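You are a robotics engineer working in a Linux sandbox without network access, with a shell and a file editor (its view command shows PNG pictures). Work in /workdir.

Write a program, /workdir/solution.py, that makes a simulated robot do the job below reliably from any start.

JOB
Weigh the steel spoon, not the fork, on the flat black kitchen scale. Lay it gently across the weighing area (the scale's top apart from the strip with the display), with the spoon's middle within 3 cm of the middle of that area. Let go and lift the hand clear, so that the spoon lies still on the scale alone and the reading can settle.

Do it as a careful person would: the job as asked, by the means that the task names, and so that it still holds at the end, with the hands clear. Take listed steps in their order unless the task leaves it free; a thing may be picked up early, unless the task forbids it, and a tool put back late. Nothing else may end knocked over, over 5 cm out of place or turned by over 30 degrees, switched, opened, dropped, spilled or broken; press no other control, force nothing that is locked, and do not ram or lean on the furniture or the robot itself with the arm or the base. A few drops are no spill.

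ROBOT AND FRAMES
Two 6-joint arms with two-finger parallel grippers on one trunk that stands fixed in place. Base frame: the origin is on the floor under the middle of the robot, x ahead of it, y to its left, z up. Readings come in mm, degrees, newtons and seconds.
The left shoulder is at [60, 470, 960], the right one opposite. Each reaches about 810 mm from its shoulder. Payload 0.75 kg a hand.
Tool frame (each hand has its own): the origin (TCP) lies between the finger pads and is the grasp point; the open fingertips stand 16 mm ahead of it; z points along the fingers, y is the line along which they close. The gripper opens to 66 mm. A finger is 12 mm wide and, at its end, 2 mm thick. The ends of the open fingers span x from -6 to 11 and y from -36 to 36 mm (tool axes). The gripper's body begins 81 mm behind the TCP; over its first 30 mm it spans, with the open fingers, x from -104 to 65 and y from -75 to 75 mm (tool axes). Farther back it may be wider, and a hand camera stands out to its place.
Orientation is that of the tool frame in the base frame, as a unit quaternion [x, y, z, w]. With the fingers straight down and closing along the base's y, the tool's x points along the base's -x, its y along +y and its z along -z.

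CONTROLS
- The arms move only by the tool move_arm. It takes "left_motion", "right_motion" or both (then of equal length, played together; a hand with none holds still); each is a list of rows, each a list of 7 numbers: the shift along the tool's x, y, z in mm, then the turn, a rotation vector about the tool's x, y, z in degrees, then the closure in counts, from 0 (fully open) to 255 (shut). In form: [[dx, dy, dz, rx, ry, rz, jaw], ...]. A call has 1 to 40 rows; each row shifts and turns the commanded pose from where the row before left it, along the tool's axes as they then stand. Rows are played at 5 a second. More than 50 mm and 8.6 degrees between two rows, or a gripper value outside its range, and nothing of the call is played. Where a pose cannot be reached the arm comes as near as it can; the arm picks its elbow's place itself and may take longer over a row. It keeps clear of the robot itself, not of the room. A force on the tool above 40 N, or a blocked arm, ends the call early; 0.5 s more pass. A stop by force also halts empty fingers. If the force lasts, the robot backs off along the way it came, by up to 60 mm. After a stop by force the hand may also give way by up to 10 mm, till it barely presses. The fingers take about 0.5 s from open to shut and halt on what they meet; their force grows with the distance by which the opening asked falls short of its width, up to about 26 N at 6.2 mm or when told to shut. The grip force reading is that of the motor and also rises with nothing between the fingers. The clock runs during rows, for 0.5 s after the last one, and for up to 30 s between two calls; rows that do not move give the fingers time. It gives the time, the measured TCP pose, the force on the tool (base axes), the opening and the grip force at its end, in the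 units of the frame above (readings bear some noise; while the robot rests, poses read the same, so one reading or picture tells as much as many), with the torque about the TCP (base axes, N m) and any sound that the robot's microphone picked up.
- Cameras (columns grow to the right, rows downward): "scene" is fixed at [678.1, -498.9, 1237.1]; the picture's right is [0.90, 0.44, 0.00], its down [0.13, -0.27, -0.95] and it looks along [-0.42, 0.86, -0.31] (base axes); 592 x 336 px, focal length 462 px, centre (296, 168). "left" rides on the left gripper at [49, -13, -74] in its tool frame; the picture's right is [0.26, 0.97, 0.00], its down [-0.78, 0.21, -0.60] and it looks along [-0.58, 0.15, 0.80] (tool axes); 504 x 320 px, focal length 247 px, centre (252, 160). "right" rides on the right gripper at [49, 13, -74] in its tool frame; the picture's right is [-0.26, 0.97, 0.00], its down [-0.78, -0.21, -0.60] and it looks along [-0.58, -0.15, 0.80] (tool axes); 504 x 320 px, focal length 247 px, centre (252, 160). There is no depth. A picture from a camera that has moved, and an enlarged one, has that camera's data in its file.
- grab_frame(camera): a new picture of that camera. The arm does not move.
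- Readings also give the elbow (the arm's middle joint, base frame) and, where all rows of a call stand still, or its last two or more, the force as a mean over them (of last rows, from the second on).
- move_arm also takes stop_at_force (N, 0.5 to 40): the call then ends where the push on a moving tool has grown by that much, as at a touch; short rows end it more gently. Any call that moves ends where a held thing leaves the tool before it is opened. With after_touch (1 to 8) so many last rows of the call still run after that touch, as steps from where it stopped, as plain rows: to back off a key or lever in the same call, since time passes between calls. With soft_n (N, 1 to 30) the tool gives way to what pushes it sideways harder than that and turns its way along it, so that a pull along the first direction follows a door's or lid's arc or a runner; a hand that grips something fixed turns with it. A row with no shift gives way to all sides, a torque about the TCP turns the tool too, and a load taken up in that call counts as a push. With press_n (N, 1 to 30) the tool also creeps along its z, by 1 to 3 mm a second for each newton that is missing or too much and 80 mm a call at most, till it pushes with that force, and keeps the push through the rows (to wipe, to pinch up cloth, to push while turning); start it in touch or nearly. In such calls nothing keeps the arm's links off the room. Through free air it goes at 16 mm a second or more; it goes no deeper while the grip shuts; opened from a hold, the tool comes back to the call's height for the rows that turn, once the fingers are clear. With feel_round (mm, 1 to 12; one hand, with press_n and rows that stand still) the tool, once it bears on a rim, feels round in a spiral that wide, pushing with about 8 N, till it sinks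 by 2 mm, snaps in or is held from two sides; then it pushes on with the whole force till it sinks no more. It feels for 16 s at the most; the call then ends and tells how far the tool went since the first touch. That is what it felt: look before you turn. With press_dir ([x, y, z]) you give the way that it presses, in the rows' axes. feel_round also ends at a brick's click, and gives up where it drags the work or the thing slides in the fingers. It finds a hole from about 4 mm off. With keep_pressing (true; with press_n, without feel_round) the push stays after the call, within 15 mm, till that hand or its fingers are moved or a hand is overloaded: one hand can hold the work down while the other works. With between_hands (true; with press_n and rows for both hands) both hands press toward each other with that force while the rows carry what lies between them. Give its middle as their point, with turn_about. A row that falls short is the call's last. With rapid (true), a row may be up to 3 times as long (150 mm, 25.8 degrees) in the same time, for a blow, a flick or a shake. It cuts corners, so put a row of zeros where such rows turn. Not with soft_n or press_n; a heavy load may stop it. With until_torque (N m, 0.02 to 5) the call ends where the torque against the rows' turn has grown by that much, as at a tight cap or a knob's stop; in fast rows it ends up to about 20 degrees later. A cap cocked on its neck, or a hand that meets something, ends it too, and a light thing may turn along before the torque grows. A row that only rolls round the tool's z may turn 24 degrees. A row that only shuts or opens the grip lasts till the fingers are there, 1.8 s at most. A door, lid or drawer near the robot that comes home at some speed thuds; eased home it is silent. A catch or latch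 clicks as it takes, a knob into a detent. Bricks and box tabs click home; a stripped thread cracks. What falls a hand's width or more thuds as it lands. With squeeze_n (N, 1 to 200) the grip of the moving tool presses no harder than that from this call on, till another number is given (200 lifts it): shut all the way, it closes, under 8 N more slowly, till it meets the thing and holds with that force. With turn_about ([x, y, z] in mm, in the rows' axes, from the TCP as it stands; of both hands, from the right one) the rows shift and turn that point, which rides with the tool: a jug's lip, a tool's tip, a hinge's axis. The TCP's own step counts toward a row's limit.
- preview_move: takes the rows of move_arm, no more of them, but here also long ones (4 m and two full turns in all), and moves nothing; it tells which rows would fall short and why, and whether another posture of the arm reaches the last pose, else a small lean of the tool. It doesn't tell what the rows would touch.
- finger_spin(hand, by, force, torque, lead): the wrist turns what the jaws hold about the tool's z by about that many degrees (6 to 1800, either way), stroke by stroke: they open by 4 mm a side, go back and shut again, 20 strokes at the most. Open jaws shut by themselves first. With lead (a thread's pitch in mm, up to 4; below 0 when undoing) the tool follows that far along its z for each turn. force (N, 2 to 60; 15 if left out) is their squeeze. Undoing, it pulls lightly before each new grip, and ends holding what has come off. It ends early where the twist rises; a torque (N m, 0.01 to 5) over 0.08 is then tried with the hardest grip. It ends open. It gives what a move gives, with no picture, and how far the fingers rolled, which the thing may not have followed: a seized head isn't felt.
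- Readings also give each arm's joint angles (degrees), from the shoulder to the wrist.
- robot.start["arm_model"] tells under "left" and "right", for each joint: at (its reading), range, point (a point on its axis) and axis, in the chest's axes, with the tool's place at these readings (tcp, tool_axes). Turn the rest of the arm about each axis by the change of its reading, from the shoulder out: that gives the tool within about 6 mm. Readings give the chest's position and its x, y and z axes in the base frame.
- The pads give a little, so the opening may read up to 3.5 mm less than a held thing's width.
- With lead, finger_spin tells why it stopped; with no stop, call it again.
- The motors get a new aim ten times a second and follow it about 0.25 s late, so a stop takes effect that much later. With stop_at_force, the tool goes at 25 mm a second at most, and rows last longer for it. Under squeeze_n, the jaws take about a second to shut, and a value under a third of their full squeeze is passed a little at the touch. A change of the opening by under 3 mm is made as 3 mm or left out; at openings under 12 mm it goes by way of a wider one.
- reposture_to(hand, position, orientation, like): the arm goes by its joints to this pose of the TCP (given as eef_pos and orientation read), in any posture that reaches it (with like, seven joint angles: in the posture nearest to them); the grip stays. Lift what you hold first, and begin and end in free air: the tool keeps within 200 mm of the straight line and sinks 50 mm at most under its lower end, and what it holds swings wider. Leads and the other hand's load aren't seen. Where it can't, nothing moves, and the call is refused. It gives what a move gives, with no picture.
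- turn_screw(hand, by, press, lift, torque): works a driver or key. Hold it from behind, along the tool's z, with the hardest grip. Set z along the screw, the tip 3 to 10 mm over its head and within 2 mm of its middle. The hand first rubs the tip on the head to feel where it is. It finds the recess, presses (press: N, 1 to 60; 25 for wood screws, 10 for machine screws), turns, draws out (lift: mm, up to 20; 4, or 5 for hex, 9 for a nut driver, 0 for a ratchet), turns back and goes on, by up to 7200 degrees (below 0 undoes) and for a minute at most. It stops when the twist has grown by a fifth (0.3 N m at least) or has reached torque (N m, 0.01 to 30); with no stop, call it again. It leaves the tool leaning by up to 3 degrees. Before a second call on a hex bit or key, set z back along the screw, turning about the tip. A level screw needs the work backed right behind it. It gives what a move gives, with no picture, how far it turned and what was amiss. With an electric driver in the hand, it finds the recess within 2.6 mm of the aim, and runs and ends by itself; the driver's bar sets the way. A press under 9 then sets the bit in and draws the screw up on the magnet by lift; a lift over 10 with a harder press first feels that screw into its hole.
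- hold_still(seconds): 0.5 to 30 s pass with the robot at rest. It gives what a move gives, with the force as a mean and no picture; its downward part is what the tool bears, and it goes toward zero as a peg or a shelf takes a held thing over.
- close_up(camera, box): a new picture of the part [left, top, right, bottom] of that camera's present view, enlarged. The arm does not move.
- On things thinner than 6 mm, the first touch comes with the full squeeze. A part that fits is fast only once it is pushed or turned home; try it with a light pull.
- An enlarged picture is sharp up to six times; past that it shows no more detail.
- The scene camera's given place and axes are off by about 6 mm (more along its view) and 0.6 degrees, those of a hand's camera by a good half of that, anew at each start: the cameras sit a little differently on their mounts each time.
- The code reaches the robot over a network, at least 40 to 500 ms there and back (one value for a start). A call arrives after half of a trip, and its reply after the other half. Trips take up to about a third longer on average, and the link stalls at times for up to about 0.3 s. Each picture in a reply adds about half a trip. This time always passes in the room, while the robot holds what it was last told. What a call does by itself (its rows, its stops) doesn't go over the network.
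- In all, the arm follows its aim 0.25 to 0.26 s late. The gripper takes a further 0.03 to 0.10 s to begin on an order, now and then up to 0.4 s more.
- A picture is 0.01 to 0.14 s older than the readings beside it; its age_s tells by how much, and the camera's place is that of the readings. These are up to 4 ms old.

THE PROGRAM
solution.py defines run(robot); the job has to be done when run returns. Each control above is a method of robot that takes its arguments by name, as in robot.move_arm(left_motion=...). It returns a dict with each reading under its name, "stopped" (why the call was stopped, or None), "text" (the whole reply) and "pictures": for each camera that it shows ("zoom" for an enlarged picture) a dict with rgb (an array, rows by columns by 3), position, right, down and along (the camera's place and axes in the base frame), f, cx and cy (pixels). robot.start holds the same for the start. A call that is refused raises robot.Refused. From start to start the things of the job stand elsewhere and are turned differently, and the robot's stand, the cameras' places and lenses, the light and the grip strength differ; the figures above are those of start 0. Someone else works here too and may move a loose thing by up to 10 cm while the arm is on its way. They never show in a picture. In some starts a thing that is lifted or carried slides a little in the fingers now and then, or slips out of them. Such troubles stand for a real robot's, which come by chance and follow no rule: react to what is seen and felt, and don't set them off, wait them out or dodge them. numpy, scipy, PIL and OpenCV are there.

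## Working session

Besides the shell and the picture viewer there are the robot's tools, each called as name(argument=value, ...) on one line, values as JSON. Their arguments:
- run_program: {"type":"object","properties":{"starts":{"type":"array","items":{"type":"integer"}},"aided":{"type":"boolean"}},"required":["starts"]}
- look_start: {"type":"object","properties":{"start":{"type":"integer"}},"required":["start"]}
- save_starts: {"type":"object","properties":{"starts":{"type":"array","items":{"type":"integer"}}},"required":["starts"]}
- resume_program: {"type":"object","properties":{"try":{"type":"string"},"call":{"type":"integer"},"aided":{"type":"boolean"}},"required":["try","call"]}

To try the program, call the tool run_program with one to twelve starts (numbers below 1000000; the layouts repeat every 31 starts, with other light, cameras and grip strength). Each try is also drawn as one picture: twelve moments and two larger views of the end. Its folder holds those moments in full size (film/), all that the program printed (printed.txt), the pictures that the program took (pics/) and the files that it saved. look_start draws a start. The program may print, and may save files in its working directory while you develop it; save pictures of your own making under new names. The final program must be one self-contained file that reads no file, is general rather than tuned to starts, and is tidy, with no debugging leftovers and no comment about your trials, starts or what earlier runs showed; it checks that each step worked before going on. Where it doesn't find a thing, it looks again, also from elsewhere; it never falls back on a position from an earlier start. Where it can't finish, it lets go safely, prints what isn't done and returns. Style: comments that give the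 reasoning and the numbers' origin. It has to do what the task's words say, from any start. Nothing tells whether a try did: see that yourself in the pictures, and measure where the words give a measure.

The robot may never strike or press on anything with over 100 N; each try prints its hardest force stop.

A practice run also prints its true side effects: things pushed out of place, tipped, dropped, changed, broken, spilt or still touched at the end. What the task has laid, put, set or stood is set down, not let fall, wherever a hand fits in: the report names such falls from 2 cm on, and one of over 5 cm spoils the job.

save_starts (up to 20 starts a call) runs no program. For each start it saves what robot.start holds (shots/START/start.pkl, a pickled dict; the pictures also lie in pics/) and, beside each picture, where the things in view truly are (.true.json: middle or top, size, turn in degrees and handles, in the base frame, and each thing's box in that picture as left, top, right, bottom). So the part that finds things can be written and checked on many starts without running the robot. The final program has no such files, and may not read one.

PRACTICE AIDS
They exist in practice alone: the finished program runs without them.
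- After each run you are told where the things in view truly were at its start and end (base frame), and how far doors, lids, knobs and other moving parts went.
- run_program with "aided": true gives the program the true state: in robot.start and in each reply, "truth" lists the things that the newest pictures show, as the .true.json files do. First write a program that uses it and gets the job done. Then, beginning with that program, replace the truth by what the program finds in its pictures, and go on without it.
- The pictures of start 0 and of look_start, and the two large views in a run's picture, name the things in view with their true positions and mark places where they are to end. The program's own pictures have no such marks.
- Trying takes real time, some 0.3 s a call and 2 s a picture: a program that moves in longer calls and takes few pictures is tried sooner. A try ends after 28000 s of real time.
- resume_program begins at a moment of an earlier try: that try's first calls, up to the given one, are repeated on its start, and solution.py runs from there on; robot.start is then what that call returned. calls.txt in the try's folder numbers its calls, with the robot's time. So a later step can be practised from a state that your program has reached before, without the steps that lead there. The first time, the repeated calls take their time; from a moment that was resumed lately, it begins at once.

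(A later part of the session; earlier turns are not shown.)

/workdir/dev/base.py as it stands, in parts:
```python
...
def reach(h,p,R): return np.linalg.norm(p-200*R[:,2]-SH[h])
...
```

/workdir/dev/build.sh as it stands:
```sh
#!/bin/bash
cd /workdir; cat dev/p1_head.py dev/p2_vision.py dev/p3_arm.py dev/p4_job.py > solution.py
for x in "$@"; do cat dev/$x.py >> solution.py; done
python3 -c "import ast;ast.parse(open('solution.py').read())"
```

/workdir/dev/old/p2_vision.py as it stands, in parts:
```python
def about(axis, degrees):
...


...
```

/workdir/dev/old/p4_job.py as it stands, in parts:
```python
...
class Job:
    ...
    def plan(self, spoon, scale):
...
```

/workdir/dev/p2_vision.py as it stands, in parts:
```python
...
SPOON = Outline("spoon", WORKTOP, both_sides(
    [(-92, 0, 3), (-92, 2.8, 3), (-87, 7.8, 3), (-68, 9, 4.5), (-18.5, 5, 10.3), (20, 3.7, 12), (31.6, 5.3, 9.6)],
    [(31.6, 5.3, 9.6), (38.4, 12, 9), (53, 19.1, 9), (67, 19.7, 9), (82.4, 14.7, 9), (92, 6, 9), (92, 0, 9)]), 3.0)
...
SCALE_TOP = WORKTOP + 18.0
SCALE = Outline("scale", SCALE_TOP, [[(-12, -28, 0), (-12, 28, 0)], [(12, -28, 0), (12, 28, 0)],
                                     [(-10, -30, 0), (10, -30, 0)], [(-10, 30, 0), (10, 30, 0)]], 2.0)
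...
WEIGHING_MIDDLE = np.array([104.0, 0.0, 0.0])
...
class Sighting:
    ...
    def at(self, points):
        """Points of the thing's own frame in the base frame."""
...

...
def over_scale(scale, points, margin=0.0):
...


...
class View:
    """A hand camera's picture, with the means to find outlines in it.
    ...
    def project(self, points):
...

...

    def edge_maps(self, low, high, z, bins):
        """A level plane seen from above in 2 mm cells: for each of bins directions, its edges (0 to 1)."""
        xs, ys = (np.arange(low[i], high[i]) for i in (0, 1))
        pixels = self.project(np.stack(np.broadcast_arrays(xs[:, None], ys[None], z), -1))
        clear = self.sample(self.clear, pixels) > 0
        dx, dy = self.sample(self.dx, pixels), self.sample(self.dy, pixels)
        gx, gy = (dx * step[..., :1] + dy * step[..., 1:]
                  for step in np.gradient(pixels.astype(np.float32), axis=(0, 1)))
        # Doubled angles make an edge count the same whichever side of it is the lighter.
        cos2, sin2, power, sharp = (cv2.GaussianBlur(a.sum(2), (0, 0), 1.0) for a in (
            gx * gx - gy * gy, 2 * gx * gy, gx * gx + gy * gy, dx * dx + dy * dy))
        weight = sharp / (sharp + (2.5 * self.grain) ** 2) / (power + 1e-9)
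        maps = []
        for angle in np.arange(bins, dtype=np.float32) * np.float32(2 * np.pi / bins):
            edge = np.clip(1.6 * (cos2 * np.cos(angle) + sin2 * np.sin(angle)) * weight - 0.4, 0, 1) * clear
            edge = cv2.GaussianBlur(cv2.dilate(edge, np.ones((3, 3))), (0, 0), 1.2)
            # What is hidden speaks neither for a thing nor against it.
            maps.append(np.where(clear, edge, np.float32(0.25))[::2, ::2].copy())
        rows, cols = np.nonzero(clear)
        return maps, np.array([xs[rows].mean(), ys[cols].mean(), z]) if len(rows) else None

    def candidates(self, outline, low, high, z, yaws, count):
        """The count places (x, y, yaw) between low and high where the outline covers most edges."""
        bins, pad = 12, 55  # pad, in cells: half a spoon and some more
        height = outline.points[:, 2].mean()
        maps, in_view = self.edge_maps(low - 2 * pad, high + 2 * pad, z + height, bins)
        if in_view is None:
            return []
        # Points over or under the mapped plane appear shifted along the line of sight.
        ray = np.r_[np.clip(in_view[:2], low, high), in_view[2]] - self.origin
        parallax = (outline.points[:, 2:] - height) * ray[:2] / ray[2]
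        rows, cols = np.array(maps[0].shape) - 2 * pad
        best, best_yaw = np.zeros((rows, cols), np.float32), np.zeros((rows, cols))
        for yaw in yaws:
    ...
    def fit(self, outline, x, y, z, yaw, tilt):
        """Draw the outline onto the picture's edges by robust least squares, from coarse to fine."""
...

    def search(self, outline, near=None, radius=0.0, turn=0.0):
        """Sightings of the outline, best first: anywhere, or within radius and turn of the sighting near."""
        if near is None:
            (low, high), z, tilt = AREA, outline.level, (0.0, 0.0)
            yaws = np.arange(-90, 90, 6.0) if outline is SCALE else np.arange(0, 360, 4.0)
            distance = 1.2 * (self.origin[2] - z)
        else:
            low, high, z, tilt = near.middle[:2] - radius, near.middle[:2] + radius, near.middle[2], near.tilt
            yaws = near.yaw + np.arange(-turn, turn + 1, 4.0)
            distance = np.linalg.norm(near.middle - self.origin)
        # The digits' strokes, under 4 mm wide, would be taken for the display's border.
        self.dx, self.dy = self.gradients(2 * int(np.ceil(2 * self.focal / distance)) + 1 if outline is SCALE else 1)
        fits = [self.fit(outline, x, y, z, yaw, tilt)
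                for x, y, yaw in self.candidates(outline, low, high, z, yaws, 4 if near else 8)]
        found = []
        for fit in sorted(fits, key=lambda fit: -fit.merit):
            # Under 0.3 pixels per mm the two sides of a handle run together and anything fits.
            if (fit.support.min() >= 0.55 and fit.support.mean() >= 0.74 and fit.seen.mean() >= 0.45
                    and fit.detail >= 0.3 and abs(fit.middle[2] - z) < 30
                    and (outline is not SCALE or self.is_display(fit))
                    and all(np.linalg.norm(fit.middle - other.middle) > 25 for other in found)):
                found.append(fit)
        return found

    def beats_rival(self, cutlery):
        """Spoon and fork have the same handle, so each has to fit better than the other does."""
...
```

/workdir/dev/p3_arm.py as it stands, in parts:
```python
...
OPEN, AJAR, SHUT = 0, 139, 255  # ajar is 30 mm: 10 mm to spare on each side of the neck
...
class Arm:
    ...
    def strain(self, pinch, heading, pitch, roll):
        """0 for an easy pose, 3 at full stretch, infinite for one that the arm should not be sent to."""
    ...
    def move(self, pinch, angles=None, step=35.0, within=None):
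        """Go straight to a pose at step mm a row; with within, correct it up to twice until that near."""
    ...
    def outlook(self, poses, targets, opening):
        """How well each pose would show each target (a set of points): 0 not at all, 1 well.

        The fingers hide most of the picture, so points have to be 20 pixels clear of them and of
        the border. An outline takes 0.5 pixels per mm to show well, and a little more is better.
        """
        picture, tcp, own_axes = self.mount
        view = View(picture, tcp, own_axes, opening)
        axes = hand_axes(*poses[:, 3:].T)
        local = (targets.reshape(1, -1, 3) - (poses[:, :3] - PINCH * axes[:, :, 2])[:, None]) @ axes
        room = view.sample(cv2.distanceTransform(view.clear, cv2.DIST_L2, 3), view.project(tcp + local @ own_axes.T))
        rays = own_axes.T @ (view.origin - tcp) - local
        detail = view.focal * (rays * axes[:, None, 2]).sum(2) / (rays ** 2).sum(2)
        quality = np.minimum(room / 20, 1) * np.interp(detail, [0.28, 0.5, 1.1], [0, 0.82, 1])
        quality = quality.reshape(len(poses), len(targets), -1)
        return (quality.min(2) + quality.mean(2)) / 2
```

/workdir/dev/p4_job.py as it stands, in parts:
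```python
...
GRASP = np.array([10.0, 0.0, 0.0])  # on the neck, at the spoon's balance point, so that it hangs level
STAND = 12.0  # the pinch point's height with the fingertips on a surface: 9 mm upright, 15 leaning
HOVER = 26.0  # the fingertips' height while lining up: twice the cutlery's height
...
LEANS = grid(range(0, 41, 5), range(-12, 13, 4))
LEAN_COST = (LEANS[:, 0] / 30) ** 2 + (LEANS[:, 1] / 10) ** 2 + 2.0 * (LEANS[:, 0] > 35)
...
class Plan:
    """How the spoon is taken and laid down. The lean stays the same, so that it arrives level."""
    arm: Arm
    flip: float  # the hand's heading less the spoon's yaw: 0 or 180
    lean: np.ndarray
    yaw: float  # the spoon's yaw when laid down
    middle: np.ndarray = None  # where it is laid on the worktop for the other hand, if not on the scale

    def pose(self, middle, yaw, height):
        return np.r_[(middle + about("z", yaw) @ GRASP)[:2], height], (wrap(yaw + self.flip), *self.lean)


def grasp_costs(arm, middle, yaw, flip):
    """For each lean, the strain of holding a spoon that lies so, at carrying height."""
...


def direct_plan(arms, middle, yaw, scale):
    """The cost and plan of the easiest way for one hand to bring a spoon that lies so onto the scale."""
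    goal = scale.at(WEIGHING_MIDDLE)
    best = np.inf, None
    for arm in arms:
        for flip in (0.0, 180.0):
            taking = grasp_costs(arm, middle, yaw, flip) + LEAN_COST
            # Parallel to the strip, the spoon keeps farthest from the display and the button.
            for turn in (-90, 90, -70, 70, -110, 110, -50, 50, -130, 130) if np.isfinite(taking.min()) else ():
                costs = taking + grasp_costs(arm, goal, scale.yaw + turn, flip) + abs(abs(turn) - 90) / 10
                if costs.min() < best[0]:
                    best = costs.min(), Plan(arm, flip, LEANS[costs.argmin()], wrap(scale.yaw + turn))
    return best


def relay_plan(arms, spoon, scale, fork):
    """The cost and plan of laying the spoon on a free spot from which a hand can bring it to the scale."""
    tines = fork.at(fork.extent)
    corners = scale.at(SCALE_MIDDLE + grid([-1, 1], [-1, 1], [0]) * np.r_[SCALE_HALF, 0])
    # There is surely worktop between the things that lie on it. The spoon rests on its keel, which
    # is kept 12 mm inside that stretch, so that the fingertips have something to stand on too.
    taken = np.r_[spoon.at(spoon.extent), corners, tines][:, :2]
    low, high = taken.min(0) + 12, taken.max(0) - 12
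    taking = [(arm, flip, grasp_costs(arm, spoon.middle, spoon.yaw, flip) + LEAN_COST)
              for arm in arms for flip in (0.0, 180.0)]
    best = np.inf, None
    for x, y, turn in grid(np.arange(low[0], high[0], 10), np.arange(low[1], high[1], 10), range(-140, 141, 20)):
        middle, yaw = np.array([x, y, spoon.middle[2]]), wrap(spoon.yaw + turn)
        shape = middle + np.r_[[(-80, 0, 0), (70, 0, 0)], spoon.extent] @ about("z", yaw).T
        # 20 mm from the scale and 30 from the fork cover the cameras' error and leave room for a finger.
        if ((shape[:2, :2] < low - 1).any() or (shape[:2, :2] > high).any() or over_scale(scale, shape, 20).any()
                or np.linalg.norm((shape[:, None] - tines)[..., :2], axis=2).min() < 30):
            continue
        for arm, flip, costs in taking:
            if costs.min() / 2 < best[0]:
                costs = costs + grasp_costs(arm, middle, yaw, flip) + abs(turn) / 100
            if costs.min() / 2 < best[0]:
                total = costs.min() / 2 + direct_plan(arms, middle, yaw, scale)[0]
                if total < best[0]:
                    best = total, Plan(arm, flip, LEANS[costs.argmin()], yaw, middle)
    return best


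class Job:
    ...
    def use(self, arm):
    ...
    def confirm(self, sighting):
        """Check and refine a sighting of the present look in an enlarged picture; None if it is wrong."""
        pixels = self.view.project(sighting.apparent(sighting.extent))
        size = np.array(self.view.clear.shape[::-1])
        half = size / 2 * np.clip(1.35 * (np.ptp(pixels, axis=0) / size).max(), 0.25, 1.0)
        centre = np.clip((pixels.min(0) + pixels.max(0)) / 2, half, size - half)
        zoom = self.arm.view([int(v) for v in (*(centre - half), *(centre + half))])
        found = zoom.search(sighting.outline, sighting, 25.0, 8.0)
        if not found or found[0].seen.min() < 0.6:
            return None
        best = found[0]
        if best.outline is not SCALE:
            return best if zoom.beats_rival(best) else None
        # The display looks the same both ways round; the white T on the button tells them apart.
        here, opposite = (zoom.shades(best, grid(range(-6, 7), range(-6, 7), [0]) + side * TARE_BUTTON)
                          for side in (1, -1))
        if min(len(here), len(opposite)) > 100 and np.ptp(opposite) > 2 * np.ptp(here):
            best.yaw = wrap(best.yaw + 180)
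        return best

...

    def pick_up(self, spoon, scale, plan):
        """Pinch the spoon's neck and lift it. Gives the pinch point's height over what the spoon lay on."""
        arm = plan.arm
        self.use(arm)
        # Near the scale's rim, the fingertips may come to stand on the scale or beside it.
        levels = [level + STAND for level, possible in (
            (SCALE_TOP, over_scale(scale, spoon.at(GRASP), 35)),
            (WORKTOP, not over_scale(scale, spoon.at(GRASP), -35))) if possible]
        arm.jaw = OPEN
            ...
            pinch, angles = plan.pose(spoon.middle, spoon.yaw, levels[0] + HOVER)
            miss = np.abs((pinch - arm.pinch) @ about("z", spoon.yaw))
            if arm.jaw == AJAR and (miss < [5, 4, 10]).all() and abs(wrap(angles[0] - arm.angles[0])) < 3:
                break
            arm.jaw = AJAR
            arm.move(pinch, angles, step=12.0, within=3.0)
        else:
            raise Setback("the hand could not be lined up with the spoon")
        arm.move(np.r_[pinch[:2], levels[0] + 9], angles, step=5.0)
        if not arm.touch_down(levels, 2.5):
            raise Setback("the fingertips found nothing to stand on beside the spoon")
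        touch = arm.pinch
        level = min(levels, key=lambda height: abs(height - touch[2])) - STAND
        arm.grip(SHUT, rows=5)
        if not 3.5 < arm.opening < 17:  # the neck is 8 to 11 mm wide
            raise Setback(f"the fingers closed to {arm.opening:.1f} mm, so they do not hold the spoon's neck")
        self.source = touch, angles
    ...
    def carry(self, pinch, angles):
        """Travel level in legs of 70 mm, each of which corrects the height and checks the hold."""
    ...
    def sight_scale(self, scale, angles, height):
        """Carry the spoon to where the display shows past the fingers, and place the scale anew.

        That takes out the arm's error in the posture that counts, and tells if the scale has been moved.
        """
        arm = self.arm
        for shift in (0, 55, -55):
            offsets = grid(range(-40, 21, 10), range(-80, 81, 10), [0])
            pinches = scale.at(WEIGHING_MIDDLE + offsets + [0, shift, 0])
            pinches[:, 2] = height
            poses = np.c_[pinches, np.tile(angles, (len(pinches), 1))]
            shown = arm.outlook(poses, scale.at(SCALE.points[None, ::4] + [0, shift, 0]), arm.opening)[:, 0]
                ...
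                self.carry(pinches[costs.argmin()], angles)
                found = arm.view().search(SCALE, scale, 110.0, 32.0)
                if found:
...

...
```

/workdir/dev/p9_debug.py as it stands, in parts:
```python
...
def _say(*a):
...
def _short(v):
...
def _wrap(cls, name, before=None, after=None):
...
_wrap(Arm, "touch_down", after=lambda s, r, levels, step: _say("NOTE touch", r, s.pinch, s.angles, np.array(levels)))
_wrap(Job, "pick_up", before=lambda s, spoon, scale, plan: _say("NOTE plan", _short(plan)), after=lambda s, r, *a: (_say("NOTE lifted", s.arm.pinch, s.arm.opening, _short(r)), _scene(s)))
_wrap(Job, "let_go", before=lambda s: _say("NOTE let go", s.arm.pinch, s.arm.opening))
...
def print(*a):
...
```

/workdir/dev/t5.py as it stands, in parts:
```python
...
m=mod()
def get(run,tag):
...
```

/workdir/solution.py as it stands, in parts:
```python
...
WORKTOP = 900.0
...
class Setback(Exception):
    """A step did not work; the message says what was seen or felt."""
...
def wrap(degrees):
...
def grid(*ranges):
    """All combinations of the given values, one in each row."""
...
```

View /workdir/dev/m.png

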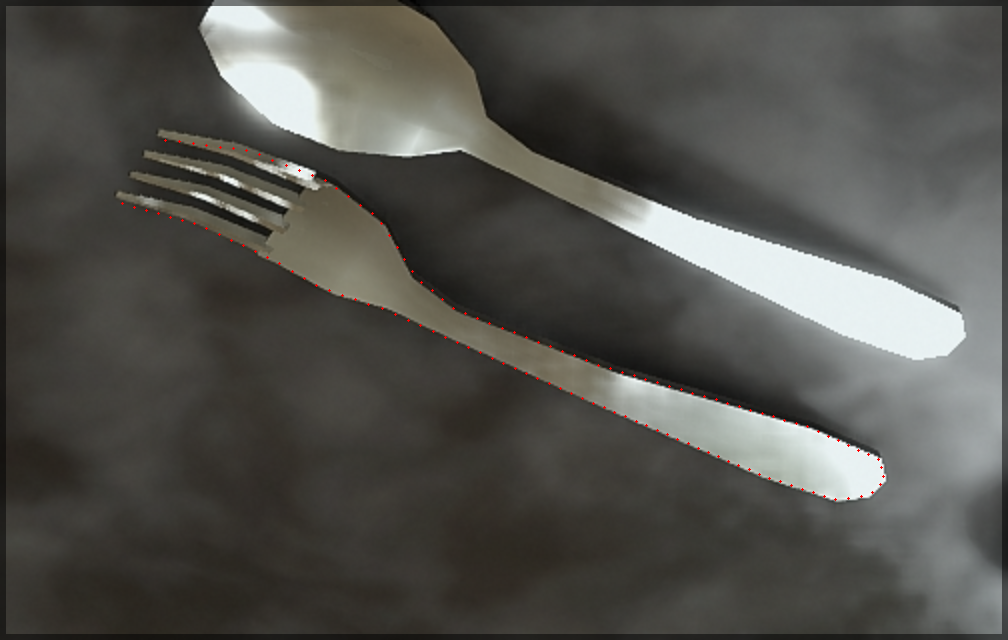

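```bash
cd /workdir; cp -r dev dev_bak1 2>/dev/null; python3 - <<'E'
p='dev/p2_vision.py'; s=open(p).read()
s=s.replace('''    def edge_maps(self, low, high, z, bins):
        """A level plane seen from above in 2 mm cells: for each of bins directions, its edges (0 to 1)."""
        xs, ys = (np.arange(low[i], high[i]) for i in (0, 1))
        pixels = self.project(np.stack(np.broadcast_arrays(xs[:, None], ys[None], z), -1))
''','''    def edge_maps(self, low, high, z, tilt, bins):
        """A level plane seen from above in 2 mm cells: for each of bins directions, its edges (0 to 1)."""
        xs, ys = (np.arange(low[i], high[i]) for i in (0, 1))
        plane = np.stack(np.broadcast_arrays(xs[:, None], ys[None], z), -1)
        pixels = self.project(self.pivot + (plane - self.pivot) @ about("xy", tilt).T)
''')
s=s.replace("def candidates(self, outline, low, high, z, yaws, count):","def candidates(self, outline, low, high, z, tilt, yaws, count):")
s=s.replace("high + 2 * pad, z + height, bins)","high + 2 * pad, z + height, tilt, bins)")
s=s.replace('''        fits = [self.fit(outline, x, y, z, yaw, tilt)
                for x, y, yaw in self.candidates(outline, low, high, z, yaws, 4 if near else 8)]
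''','''        guesses = self.candidates(outline, low, high, z, tilt, yaws, 4 if near else 8)
        if near:
            guesses.append((*near.middle[:2], near.yaw))
        fits = [self.fit(outline, x, y, z, yaw, tilt) for x, y, yaw in guesses]
''')
open(p,'w').write(s)
E
cat > dev/t9.py <<'E'
from t5 import *
p0,h0=get('009_start23',9); v=m.View(p0,*h0); s=v.search(m.FORK); print([(x.middle,x.yaw,x.tilt) for x in s])
p,h=get('009_start23',11); z=m.View(p,*h); near=s[0]
for x,y,yaw in z.candidates(m.FORK,near.middle[:2]-25,near.middle[:2]+25,near.middle[2],near.tilt,near.yaw+np.arange(-8,9,4.),4):
    f=z.fit(m.FORK,x,y,near.middle[2],yaw,near.tilt); print(x,y,yaw,f.middle,f.yaw,f.tilt,f.support,f.seen,f.detail)
E
python3 dev/t9.py; grep -h -A1 "picture zoom" runs/009*/trace.txt | grep search | cut -c1-150
```

```text
[(array([618.45, -62.43, 899.13]), np.float64(-87.93928583900362), array([-0.35,  1.27])), (array([576.28, -71.2 , 900.96]), np.float64(-89.98529700205228), array([-0.97,  1.93]))]
617.4498758605423 -63.43406621626136 -87.93928583900362 [614.46 -69.38 904.7 ] -88.65572443988984 [0.29 1.65] [0.98 0.98 0.97 0.97] [1. 1. 1. 1.] 1.6734901113291192
619.4498758605423 -75.43406621626136 -87.93928583900362 [614.59 -69.33 904.4 ] -88.60099390327234 [0.3  1.64] [0.98 0.98 0.97 0.97] [1. 1. 1. 1.] 1.6739678098180868
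617.4498758605423 -49.43406621626136 -87.93928583900362 [617.76 -68.13 901.26] -86.73368936527187 [0.88 1.93] [0.9  0.9  0.97 0.93] [1. 1. 1. 1.] 1.6766183613161432
621.4498758605423 -87.43406621626136 -87.93928583900362 [636.66 -78.81 897.42] -82.80359261286101 [2.86 4.7 ] [0.92 0.75 0.76 0.6 ] [1. 1. 1. 1.] 1.6115246750275607
search scale f=744 [<[385.7 267.  918.2] yaw 1.0 tilt [ 0.2 -0.3] sl 0.0 sup [97 97 94 94] seen [100 100 100 100] d 2.68>]
search spoon f=846 [<[470.2  48.9 894.7] yaw -89.5 tilt [-2.6 -2.2] sl -1.0 sup [98 98 97 97] seen [100 100 100 100] d 1.62>]
search scale f=568 [<[386.4 266.9 914.7] yaw 0.7 tilt [ 2.6 -0.6] sl 0.0 sup [97 97 94 94] seen [100 100 100 100] d 1.79>]
search spoon f=414 [<[494.  285.5 911.3] yaw -87.8 tilt [ 1.  -0.8] sl -1.1 sup [98 96 97 97] seen [100 100 100 100] d 1.22>]
search scale f=867 [<[432.   99.  918.8] yaw 1.8 tilt [ 1.3 -2.7] sl -0.0 sup [97 97 94 94] seen [100 100 100 100] d 2.48>]
search spoon f=598 []
search spoon f=661 [<[ 452.  -102.9  895.6] yaw -88.9 tilt [0.1 1.2] sl -1.1 sup [98 98 97 90] seen [100 100 100 100] d 1.33>]
search fork f=789 [<[ 603.4 -113.4  909.2] yaw -91.8 tilt [-0.8  1.9] sl 0.2 sup [98 98 92 97] seen [100 100 100 100] d 1.41>]
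search scale f=562 [<[435.3  97.1 919.4] yaw 1.5 tilt [ 1.2 -2.8] sl -0.0 sup [97 97 94 94] seen [100 100 100 100] d 2.90>]
search spoon f=345 [<[ 450.6 -110.6  893. ] yaw -89.1 tilt [ 1.1 -0.4] sl -0.1 sup [98 98 93 93] seen [100 100 100 100] d 1.62>]
search fork f=449 [<[ 613.2 -118.2  900.5] yaw -90.9 tilt [-0.6  1.5] sl 0.3 sup [98 98 92 92] seen [100 100 100 100] d 1.69>]
search scale f=710 [<[445.6  96.4 923.1] yaw 1.1 tilt [ 1.  -0.8] sl 0.0 sup [97 97 94 94] seen [100 100 100 100] d 1.77>]
search spoon f=358 [<[473.3 -84.  892.6] yaw 130.0 tilt [ 2.  -0.4] sl -0.2 sup [98 98 97 97] seen [100 100 100 100] d 1.66>]
search scale f=426 [<[433.8  97.6 919.6] yaw 1.2 tilt [ 0.3 -2.9] sl -0.0 sup [97 97 94 94] seen [100 100 100 100] d 2.55>]
search spoon f=367 [<[473.1 -83.9 892.4] yaw 130.0 tilt [ 1.9 -0.5] sl -0.1 sup [98 98 97 97] seen [100 100 100 100] d 1.67>]
search scale f=448 [<[432.4  99.1 920.5] yaw 1.0 tilt [-0.2 -2.8] sl 0.0 sup [97 97 94 94] seen [100 100 100 100] d 2.43>]
search spoon f=362 [<[473.1 -83.8 892.5] yaw 130.0 tilt [ 1.9 -0.4] sl -0.1 sup [98 98 97 97] seen [100 100 100 100] d 1.68>]
search scale f=439 [<[432.6  99.5 920.6] yaw 0.8 tilt [-0.5 -2.7] sl -0.0 sup [97 97 94 94] seen [100 100 100 100] d 2.41>]
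search spoon f=360 [<[473.1 -84.  892.7] yaw 130.0 tilt [ 1.9 -0.3] sl -0.1 sup [98 98 97 97] seen [100 100 100 100] d 1.67>]
search scale f=443 [<[432.9  99.6 920.7] yaw 0.8 tilt [-0.3 -2.5] sl 0.0 sup [97 97 94 94] seen [100 100 100 100] d 2.42>]
search spoon f=367 [<[473.  -83.7 892.4] yaw 130.0 tilt [ 1.9 -0.5] sl -0.1 sup [98 98 97 97] seen [100 100 100 100] d 1.68>]
search scale f=429 [<[432.3  99.2 920.3] yaw 0.9 tilt [-0.3 -2.9] sl -0.0 sup [97 97 94 94] seen [100 100 100 100] d 2.40>]
search spoon f=359 [<[473.  -84.1 892.6] yaw 130.0 tilt [ 2.  -0.4] sl -0.1 sup [98 98 97 97] seen [100 100 100 100] d 1.67>]
search scale f=446 [<[432.8  99.7 920.9] yaw 0.8 tilt [-0.7 -2.4] sl -0.0 sup [97 97 94 94] seen [100 100 100 100] d 2.38>]
search spoon f=364 [<[473.1 -84.1 892.4] yaw 130.0 tilt [ 2.  -0.5] sl -0.2 sup [98 98 97 97] seen [100 100 100 100] d 1.68>]
search scale f=863 [<[429.8 145.8 916.5] yaw 0.1 tilt [-1.1  1.6] sl -0.0 sup [97 97 94 94] seen [100 100 100 100] d 2.50>]
search spoon f=857 [<[568.7 -69.  893.9] yaw -88.1 tilt [-1.2 -0.5] sl -0.9 sup [98 98 97 97] seen [100 100 100 100] d 1.81>]
search fork f=882 []
search fork f=858 []
search fork f=631 []
search fork f=651 []
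search fork f=598 [<[377.5 570.9 898.5] yaw 90.2 tilt [1.9 6.8] sl 0.6 sup [76 89 84 80] seen [100 100 100 100] d 1.64>]
search scale f=560 [<[433.8 148.2 916.8] yaw 0.9 tilt [-1.5  1.8] sl -0.0 sup [97 97 94 94] seen [100 100 100 100] d 3.06>]
search spoon f=409 [<[573.  -73.5 897.5] yaw -87.9 tilt [-0.8 -1.1] sl 0.1 sup [98 98 97 97] seen [100 100 100 100] d 1.43>]
search fork f=332 [<[616.3 -66.6 907.4] yaw -90.1 tilt [-2.4  1.4] sl 0.4 sup [98 98 92 92] seen [100 100 100 100] d 1.41>]
search scale f=580 [<[433.4 147.6 916.8] yaw 0.9 tilt [-1.3  1.6] sl -0.0 sup [97 97 94 94] seen [100 100 100 100] d 3.07>]
search spoon f=348 [<[574.4 -76.8 900.4] yaw -88.3 tilt [-1.2 -0.4] sl 0.2 sup [98 98 97 97] seen [100 100 100 100] d 1.59>]
search fork f=434 [<[615.1 -65.6 908.9] yaw -90.3 tilt [-2.4  1.4] sl 0.4 sup [98 98 92 92] seen [ 93  86 100 100] d 1.30>]
search scale f=576 [<[433.6 147.8 917.1] yaw 1.0 tilt [-1.4  1.7] sl -0.0 sup [97 97 94 94] seen [100 100 100 100] d 3.08>]
search spoon f=348 [<[574.4 -77.1 900.2] yaw -88.2 tilt [-1.1 -0.5] sl 0.1 sup [98 98 97 97] seen [100 100 100 100] d 1.60>]
search fork f=434 [<[615.4 -65.7 909. ] yaw -90.3 tilt [-2.3  1.6] sl 0.4 sup [98 98 92 92] seen [ 93  86 100 100] d 1.30>]
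search scale f=568 [<[433.7 148.  917.2] yaw 0.8 tilt [-1.5  1.7] sl -0.0 sup [97 97 94 94] seen [100 100 100 100] d 3.10>]
search spoon f=346 [<[574.2 -77.2 900.3] yaw -88.2 tilt [-1.1 -0.5] sl 0.1 sup [98 98 97 97] seen [100 100 100 100] d 1.60>]
search fork f=433 [<[615.2 -65.9 909. ] yaw -90.0 tilt [-2.3  1.5] sl 0.3 sup [98 98 92 97] seen [ 93  86 100 100] d 1.31>]
search scale f=576 [<[433.7 147.9 917.1] yaw 0.9 tilt [-1.4  1.7] sl -0.0 sup [97 97 94 94] seen [100 100 100 100] d 3.07>]
search spoon f=333 [<[574.4 -77.4 900.1] yaw -88.2 tilt [-1.1 -0.6] sl 0.2 sup [98 98 93 97] seen [100 100 100 100] d 1.64>]
search fork f=417 [<[616.3 -65.8 908.1] yaw -90.3 tilt [-2.4  1.5] sl 0.4 sup [98 98 92 92] seen [ 95  88 100 100] d 1.32>]
search scale f=581 [<[433.6 147.9 917. ] yaw 0.8 tilt [-1.5  1.7] sl -0.0 sup [97 97 94 94] seen [100 100 100 100] d 3.10>]
search spoon f=334 [<[574.3 -77.4 899.7] yaw -88.2 tilt [-1.1 -0.5] sl 0.1 sup [98 98 93 97] seen [100 100 100 100] d 1.61>]
search fork f=417 [<[616.  -65.8 908. ] yaw -90.3 tilt [-2.4  1.6] sl 0.4 sup [98 98 92 92] seen [ 95  88 100 100] d 1.30>]
search scale f=576 [<[433.5 148.1 917.3] yaw 0.9 tilt [-1.6  1.7] sl -0.0 sup [97 97 94 94] seen [100 100 100 100] d 3.06>]
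search spoon f=343 [<[574.2 -77.3 900.1] yaw -88.2 tilt [-1.1 -0.6] sl 0.1 sup [98 98 97 97] seen [100 100 100 100] d 1.60>]
search fork f=431 [<[615.7 -66.  908.6] yaw -90.3 tilt [-2.3  1.6] sl 0.4 sup [98 98 92 92] seen [ 95  88 100 100] d 1.31>]
search scale f=584 [<[433.3 148.3 917.2] yaw 1.1 tilt [-1.5  1.7] sl -0.0 sup [97 97 94 94] seen [100 100 100 100] d 3.05>]
search spoon f=345 [<[574.3 -76.9 900.2] yaw -88.3 tilt [-1.1 -0.5] sl 0.1 sup [98 98 97 97] seen [100 100 100 100] d 1.61>]
```

```bash
cd /workdir; python3 - <<'E'
p='dev/p2_vision.py'; s=open(p).read()
s=s.replace('''    def search(self, outline, near=None, radius=0.0, turn=0.0):
        """Sightings of the outline, best first: anywhere, or within radius and turn of the sighting near."""
''','''    def search(self, outline, near=None, radius=0.0, turn=0.0, seen=0.45):
        """Sightings of the outline, best first: anywhere, or within radius and turn of the sighting near.

        At least the share seen of the outline has to be in view.
        """
''')
s=s.replace("fit.seen.mean() >= 0.45\n","fit.seen.mean() >= seen\n")
s=s.replace('''                    and fit.detail >= 0.3 and abs(fit.middle[2] - z) < 30
''','''                    and fit.detail >= 0.3 and abs(fit.middle[2] - z) < 30
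                    and (np.abs(fit.middle[:2] - (low + high) / 2) < (high - low) / 2 + 12).all()
''')
open(p,'w').write(s)

p='dev/p3_arm.py'; s=open(p).read()
s=s.replace('''        return (quality.min(2) + quality.mean(2)) / 2
''','''        return (quality.min(2) + quality.mean(2)) / 2

    def vantage(self, pinches, angles, points):
        """Of the pinch points, one that shows the points well and lies near the first; None if none is in reach."""
        poses = np.c_[pinches, np.tile(angles, (len(pinches), 1))]
        costs = (self.strain(pinches, *angles) / 4 + np.linalg.norm(pinches - pinches[0], axis=1) / 500
                 - self.outlook(poses, points[None], self.opening)[:, 0])
        return pinches[costs.argmin()] if np.isfinite(costs.min()) else None
''')
open(p,'w').write(s)

p='dev/p4_job.py'; s=open(p).read()
s=s.replace('''    lean: np.ndarray
    yaw: float  # the spoon's yaw when laid down
    middle: np.ndarray = None  # where it is laid on the worktop for the other hand, if not on the scale

''','''    laying: np.ndarray  # for each lean, its cost where the spoon is laid down
    yaw: float  # the spoon's yaw when laid down
    middle: np.ndarray = None  # where it is laid on the worktop for the other hand, if not on the scale
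    lean: np.ndarray = None

    def choose_lean(self, spoon):
        costs = grasp_costs(self.arm, spoon.middle, spoon.yaw, self.flip) + self.laying + LEAN_COST
        if np.isinf(costs.min()):
            raise Setback(f"the spoon lies too far for the {self.arm.side} hand")
        self.lean = LEANS[costs.argmin()]

''')
s=s.replace('''                costs = taking + grasp_costs(arm, goal, scale.yaw + turn, flip) + abs(abs(turn) - 90) / 10
                if costs.min() < best[0]:
                    best = costs.min(), Plan(arm, flip, LEANS[costs.argmin()], wrap(scale.yaw + turn))
''','''                laying = grasp_costs(arm, goal, scale.yaw + turn, flip)
                cost = np.min(taking + laying) + abs(abs(turn) - 90) / 10
                if cost < best[0]:
                    best = cost, Plan(arm, flip, laying, wrap(scale.yaw + turn))
''')
s=s.replace('''            if costs.min() / 2 < best[0]:
                costs = costs + grasp_costs(arm, middle, yaw, flip) + abs(turn) / 100
            if costs.min() / 2 < best[0]:
                total = costs.min() / 2 + direct_plan(arms, middle, yaw, scale)[0]
                if total < best[0]:
                    best = total, Plan(arm, flip, LEANS[costs.argmin()], yaw, middle)
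''','''            if costs.min() / 2 < best[0]:
                laying = grasp_costs(arm, middle, yaw, flip)
                cost = (np.min(costs + laying) + abs(turn) / 100) / 2
                if cost < best[0]:
                    cost += direct_plan(arms, middle, yaw, scale)[0]
                if cost < best[0]:
                    best = cost, Plan(arm, flip, laying, yaw, middle)
''')
s=s.replace('''        if not found or found[0].seen.min() < 0.6:
            return None
''','''        # Enlarged, a real thing shows nearly all of its outline, and a chance likeness only some 80 percent.
        if not found or found[0].seen.min() < 0.6 or found[0].support.mean() < 0.86:
            return None
''')
a=s.index("    def pick_up(self"); b=s.index("        arm.move(np.r_[pinch[:2], levels[0] + 9]")
s=s[:a]+'''    def line_up(self, spoon, plan, height):
        """Bring the fingers, ajar, to a height over the spoon's neck. Gives the pose that they aim at.

        From close by, the camera shares the fingers' error of place, so that it drops out.
        """
        arm = plan.arm
        # The camera sees nothing behind the fingers. If the bowl is to lie there, the first look is
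        # from farther back, as only the bowl tells the spoon from the fork.
        plan.choose_lean(spoon)
        pinch, angles = plan.pose(spoon.middle, spoon.yaw, height + 20)
        pinches = pinch - np.outer(range(0, 141, 10), about("z", angles[0])[:, 0])
        first = arm.vantage(pinches, angles, spoon.at(SPOON.points[SPOON.parts[2] | SPOON.parts[3]]))
        arm.jaw = OPEN
        arm.move(pinch if first is None else first, angles, step=25.0)
        view = arm.view()
        found = view.search(SPOON, spoon, 35.0, 12.0)
        if not found or found[0].seen[2:].max() < 0.4 or not view.beats_rival(found[0]):
            raise Setback("the spoon is no longer where it was seen")
        self.known[SPOON] = found[0]
        plan.choose_lean(found[0])
        for _ in range(5):
            spoon = self.known[SPOON] = found[0]
            pinch, angles = plan.pose(spoon.middle, spoon.yaw, height)
            miss = np.abs((pinch - arm.pinch) @ about("z", spoon.yaw))
            if arm.jaw == AJAR and (miss < [5, 4, 10]).all() and abs(wrap(angles[0] - arm.angles[0])) < 3:
                return pinch, angles
            arm.jaw = AJAR
            arm.move(pinch, angles, step=12.0, within=3.0)
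            # The handle alone will do now, as the search is too narrow to take in a neighbour.
            found = arm.view().search(SPOON, spoon, 10.0, 4.0, seen=0.3)
            if not found:
                raise Setback("the spoon is no longer under the hand")
        raise Setback("the hand could not be lined up with the spoon")

    def pick_up(self, spoon, scale, plan):
        """Pinch the spoon's neck and lift it. Gives the pinch point's height over what the spoon lay on."""
        arm = plan.arm
        self.use(arm)
        # Near the scale's rim, the fingertips may come to stand on the scale or beside it.
        levels = [level + STAND for level, possible in (
            (SCALE_TOP, over_scale(scale, spoon.at(GRASP), 35)),
            (WORKTOP, not over_scale(scale, spoon.at(GRASP), -35))) if possible]
        pinch, angles = self.line_up(spoon, plan, levels[0] + HOVER)
'''+s[b:]
a=s.index("        for shift in (0, 55, -55):"); b=s.index("                found = arm.view().search(SCALE, scale, 110.0")
s=s[:a]+'''        offsets = np.r_[[[0, 0, 0]], grid(range(-40, 21, 10), range(-80, 81, 10), [0])]
        for shift in (0, 55, -55):
            pinches = scale.at(WEIGHING_MIDDLE + offsets + [0, shift, 0])
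            pinches[:, 2] = height
            pinch = arm.vantage(pinches, angles, scale.at(SCALE.points[::4] + [0, shift, 0]))
            if pinch is not None:
                self.carry(pinch, angles)
'''+s[b:]
open(p,'w').write(s)
p='dev/p9_debug.py'; s=open(p).read()
s=s.replace('''_wrap(Job, "pick_up", before=lambda s, spoon, scale, plan: _say("NOTE plan", _short(plan)), after''','''_wrap(Plan, "choose_lean", after=lambda s, r, spoon: _say("NOTE plan", _short(s)))
_wrap(Job, "pick_up", after''')
open(p,'w').write(s)
E
dev/build.sh p9_debug; python3 -c "
import solution"; grep -n "def sight_scale" -A 26 dev/p4_job.py
```

```text
258:    def sight_scale(self, scale, angles, height):
259-        """Carry the spoon to where the display shows past the fingers, and place the scale anew.
260-
261-        That takes out the arm's error in the posture that counts, and tells if the scale has been moved.
262-        """
263-        arm = self.arm
264-        offsets = np.r_[[[0, 0, 0]], grid(range(-40, 21, 10), range(-80, 81, 10), [0])]
265-        for shift in (0, 55, -55):
266-            pinches = scale.at(WEIGHING_MIDDLE + offsets + [0, shift, 0])
267-            pinches[:, 2] = height
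268-            pinch = arm.vantage(pinches, angles, scale.at(SCALE.points[::4] + [0, shift, 0]))
269-            if pinch is not None:
270-                self.carry(pinch, angles)
271-                found = arm.view().search(SCALE, scale, 110.0, 32.0)
272-                if found:
273-                    return found[0]
274-        # If the scale has stood at this place through two attempts, it is only glare that hides it.
275-        before, self.unseen_scale = self.unseen_scale, scale
276-        if before and np.linalg.norm((before.middle - scale.middle)[:2]) < 20:
277-            return scale
278-        raise Setback("the scale's display is not where it was")
279-
280-    def set_down(self, pinch, angles):
281-        """Carry the spoon over a place, lower it until it is borne, and let go."""
282-        arm = self.arm
283-        self.carry(np.r_[pinch[:2], max(arm.pinch[2], pinch[2] + 15)], angles)
284-        arm.move(pinch + 9 * UP, angles, step=5.0, within=3.0)
```

run_program(starts=[21,23,29,7])

```text
start 21: the program ran to its end; ended at 265 s after 146 calls; force stops 0; side effects: none; picture: runs/010_start21/film.png
truly, at the start (base frame, mm): dessert spoon middle [450.0, -110.0, 906.0], turned -90.0 degrees; kitchen scale pan top [538.0, 98.0, 918.0], turned -90.0 degrees; kitchen scale tare button middle [434.0, 43.0, 919.0], slid to -0.0 (shut 0.0, open 2.0); kitchen scale middle [520.0, 98.0, 909.0], turned -90.0 degrees; fork middle [610.0, -122.0, 906.0], turned -90.0 degrees
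truly, at the end (base frame, mm): dessert spoon middle [546.0, 99.0, 924.0], turned 90.0 degrees; kitchen scale pan top [538.0, 98.0, 918.0], turned -90.0 degrees; kitchen scale middle [520.0, 98.0, 909.0], turned -90.0 degrees; kitchen scale tare button middle [434.0, 43.0, 919.0], slid to -0.0 (shut 0.0, open 2.0); fork middle [610.0, -122.0, 906.0], turned -90.0 degrees
truly, parts that move: kitchen scale tare button slides from 0 (shut) to 2 (open) mm: -0 at the start, -0 to -0 on the way, -0 at the end; caddy lid turns from 0 (shut) to 75 (open) degrees: -0 at the start, -0 to -0 on the way, -0 at the end
Setback: the spoon is no longer where it was seen.
Done: the spoon lies on the scale, 10 mm from the middle of the weighing area.

start 23: the program ran to its end; ended at 200 s after 123 calls; force stops 0; side effects: none; picture: runs/010_start23/film.png
truly, at the start (base frame, mm): dessert spoon middle [566.0, -81.0, 906.0], turned -90.0 degrees; kitchen scale pan top [538.0, 149.0, 918.0], turned -90.0 degrees; kitchen scale tare button middle [434.0, 94.0, 919.0], slid to -0.0 (shut 0.0, open 2.0); kitchen scale middle [520.0, 149.0, 909.0], turned -90.0 degrees; fork middle [610.0, -71.0, 906.0], turned -90.0 degrees
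truly, at the end (base frame, mm): dessert spoon middle [546.0, 148.0, 924.0], turned -91.0 degrees; kitchen scale pan top [538.0, 149.0, 918.0], turned -90.0 degrees; kitchen scale middle [520.0, 149.0, 909.0], turned -90.0 degrees; kitchen scale tare button middle [434.0, 94.0, 919.0], slid to -0.0 (shut 0.0, open 2.0)
truly, parts that move: kitchen scale tare button slides from 0 (shut) to 2 (open) mm: -0 at the start, -0 to -0 on the way, -0 at the end; end cupboard door turns from 0 (shut) to 105 (open) degrees: 0 at the start, 0 to 0 on the way, 0 at the end; caddy lid turns from 0 (shut) to 75 (open) degrees: -0 at the start, -0 to -0 on the way, -0 at the end
Setback: the left arm was stopped: stopped in row 8 (left hand): the held thing left the tool; the commanded pose is now the measured one.
Done: the spoon lies on the scale, 9 mm from the middle of the weighing area.

start 29: the program ran to its end; ended at 242 s after 120 calls; force stops 0; side effects: none; picture: runs/010_start29/film.png
truly, at the start (base frame, mm): dessert spoon middle [448.0, -108.0, 906.0], turned -90.0 degrees; kitchen scale pan top [454.0, 230.0, 918.0], turned -90.0 degrees; kitchen scale tare button middle [350.0, 175.0, 919.0], slid to -0.0 (shut 0.0, open 2.0); kitchen scale middle [436.0, 230.0, 909.0], turned -90.0 degrees; fork middle [526.0, 10.0, 906.0], turned -90.0 degrees
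truly, at the end (base frame, mm): dessert spoon middle [454.0, 232.0, 924.0], turned -90.0 degrees; kitchen scale pan top [454.0, 230.0, 918.0], turned -90.0 degrees; kitchen scale middle [436.0, 230.0, 909.0], turned -90.0 degrees; kitchen scale tare button middle [350.0, 175.0, 919.0], slid to -0.0 (shut 0.0, open 2.0); cleaning cloth middle [471.0, 765.0, 906.0], its own corners [[443.0, 892.0, 904.0], [408.0, 656.0, 904.0], [411.0, 655.0, 906.0], [445.0, 888.0, 906.0]], 56% lying open
truly, parts that move: kitchen scale tare button slides from 0 (shut) to 2 (open) mm: -0 at the start, -0 to -0 on the way, -0 at the end; end cupboard door turns from 0 (shut) to 105 (open) degrees: 0 at the start, 0 to 0 on the way, 0 at the end; caddy lid turns from 0 (shut) to 75 (open) degrees: -0 at the start, -0 to -0 on the way, -0 at the end
Setback: the spoon is no longer where it was seen.
Done: the spoon lies on the scale, 1 mm from the middle of the weighing area.

start 7: the program ran to its end; ended at 463 s after 265 calls; force stops 0; side effects: none; picture: runs/010_start7/film.png
truly, at the start (base frame, mm): dessert spoon middle [412.0, -97.0, 906.0], turned -90.0 degrees; kitchen scale pan top [488.0, 167.0, 918.0], turned -90.0 degrees; kitchen scale tare button middle [384.0, 112.0, 919.0], slid to -0.0 (shut 0.0, open 2.0); kitchen scale middle [470.0, 167.0, 909.0], turned -90.0 degrees; fork middle [560.0, -53.0, 906.0], turned -90.0 degrees
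truly, at the end (base frame, mm): dessert spoon middle [491.0, 172.0, 924.0], turned -90.0 degrees; kitchen scale pan top [488.0, 167.0, 918.0], turned -90.0 degrees; kitchen scale middle [470.0, 167.0, 909.0], turned -90.0 degrees; kitchen scale tare button middle [384.0, 112.0, 919.0], slid to -0.0 (shut 0.0, open 2.0); cleaning cloth middle [471.0, 765.0, 906.0], its own corners [[443.0, 892.0, 904.0], [408.0, 656.0, 904.0], [411.0, 655.0, 906.0], [445.0, 888.0, 906.0]], 56% lying open
truly, parts that move: kitchen scale tare button slides from 0 (shut) to 2 (open) mm: -0 at the start, -0 to -0 on the way, -0 at the end; end cupboard door turns from 0 (shut) to 105 (open) degrees: 0 at the start, 0 to 0 on the way, 0 at the end; caddy lid turns from 0 (shut) to 75 (open) degrees: -0 at the start, -0 to -0 on the way, -0 at the end
Setback: the spoon is no longer where it was seen.
Setback: the right arm was stopped: stopped in row 9 (right hand): the held thing left the tool; the commanded pose is now the measured one.
Setback: the right arm was stopped: stopped in row 4 (right hand): the held thing left the tool; the commanded pose is now the measured one.
Setback: the left arm was stopped: stopped in row 9 (left hand): the held thing left the tool; the commanded pose is now the measured one.
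Setback: the spoon is no longer where it was seen.
Setback: the right arm was stopped: stopped in row 8 (right hand): the held thing left the tool; the commanded pose is now the measured one.
Done: the spoon lies on the scale, 5 mm from the middle of the weighing area.
```

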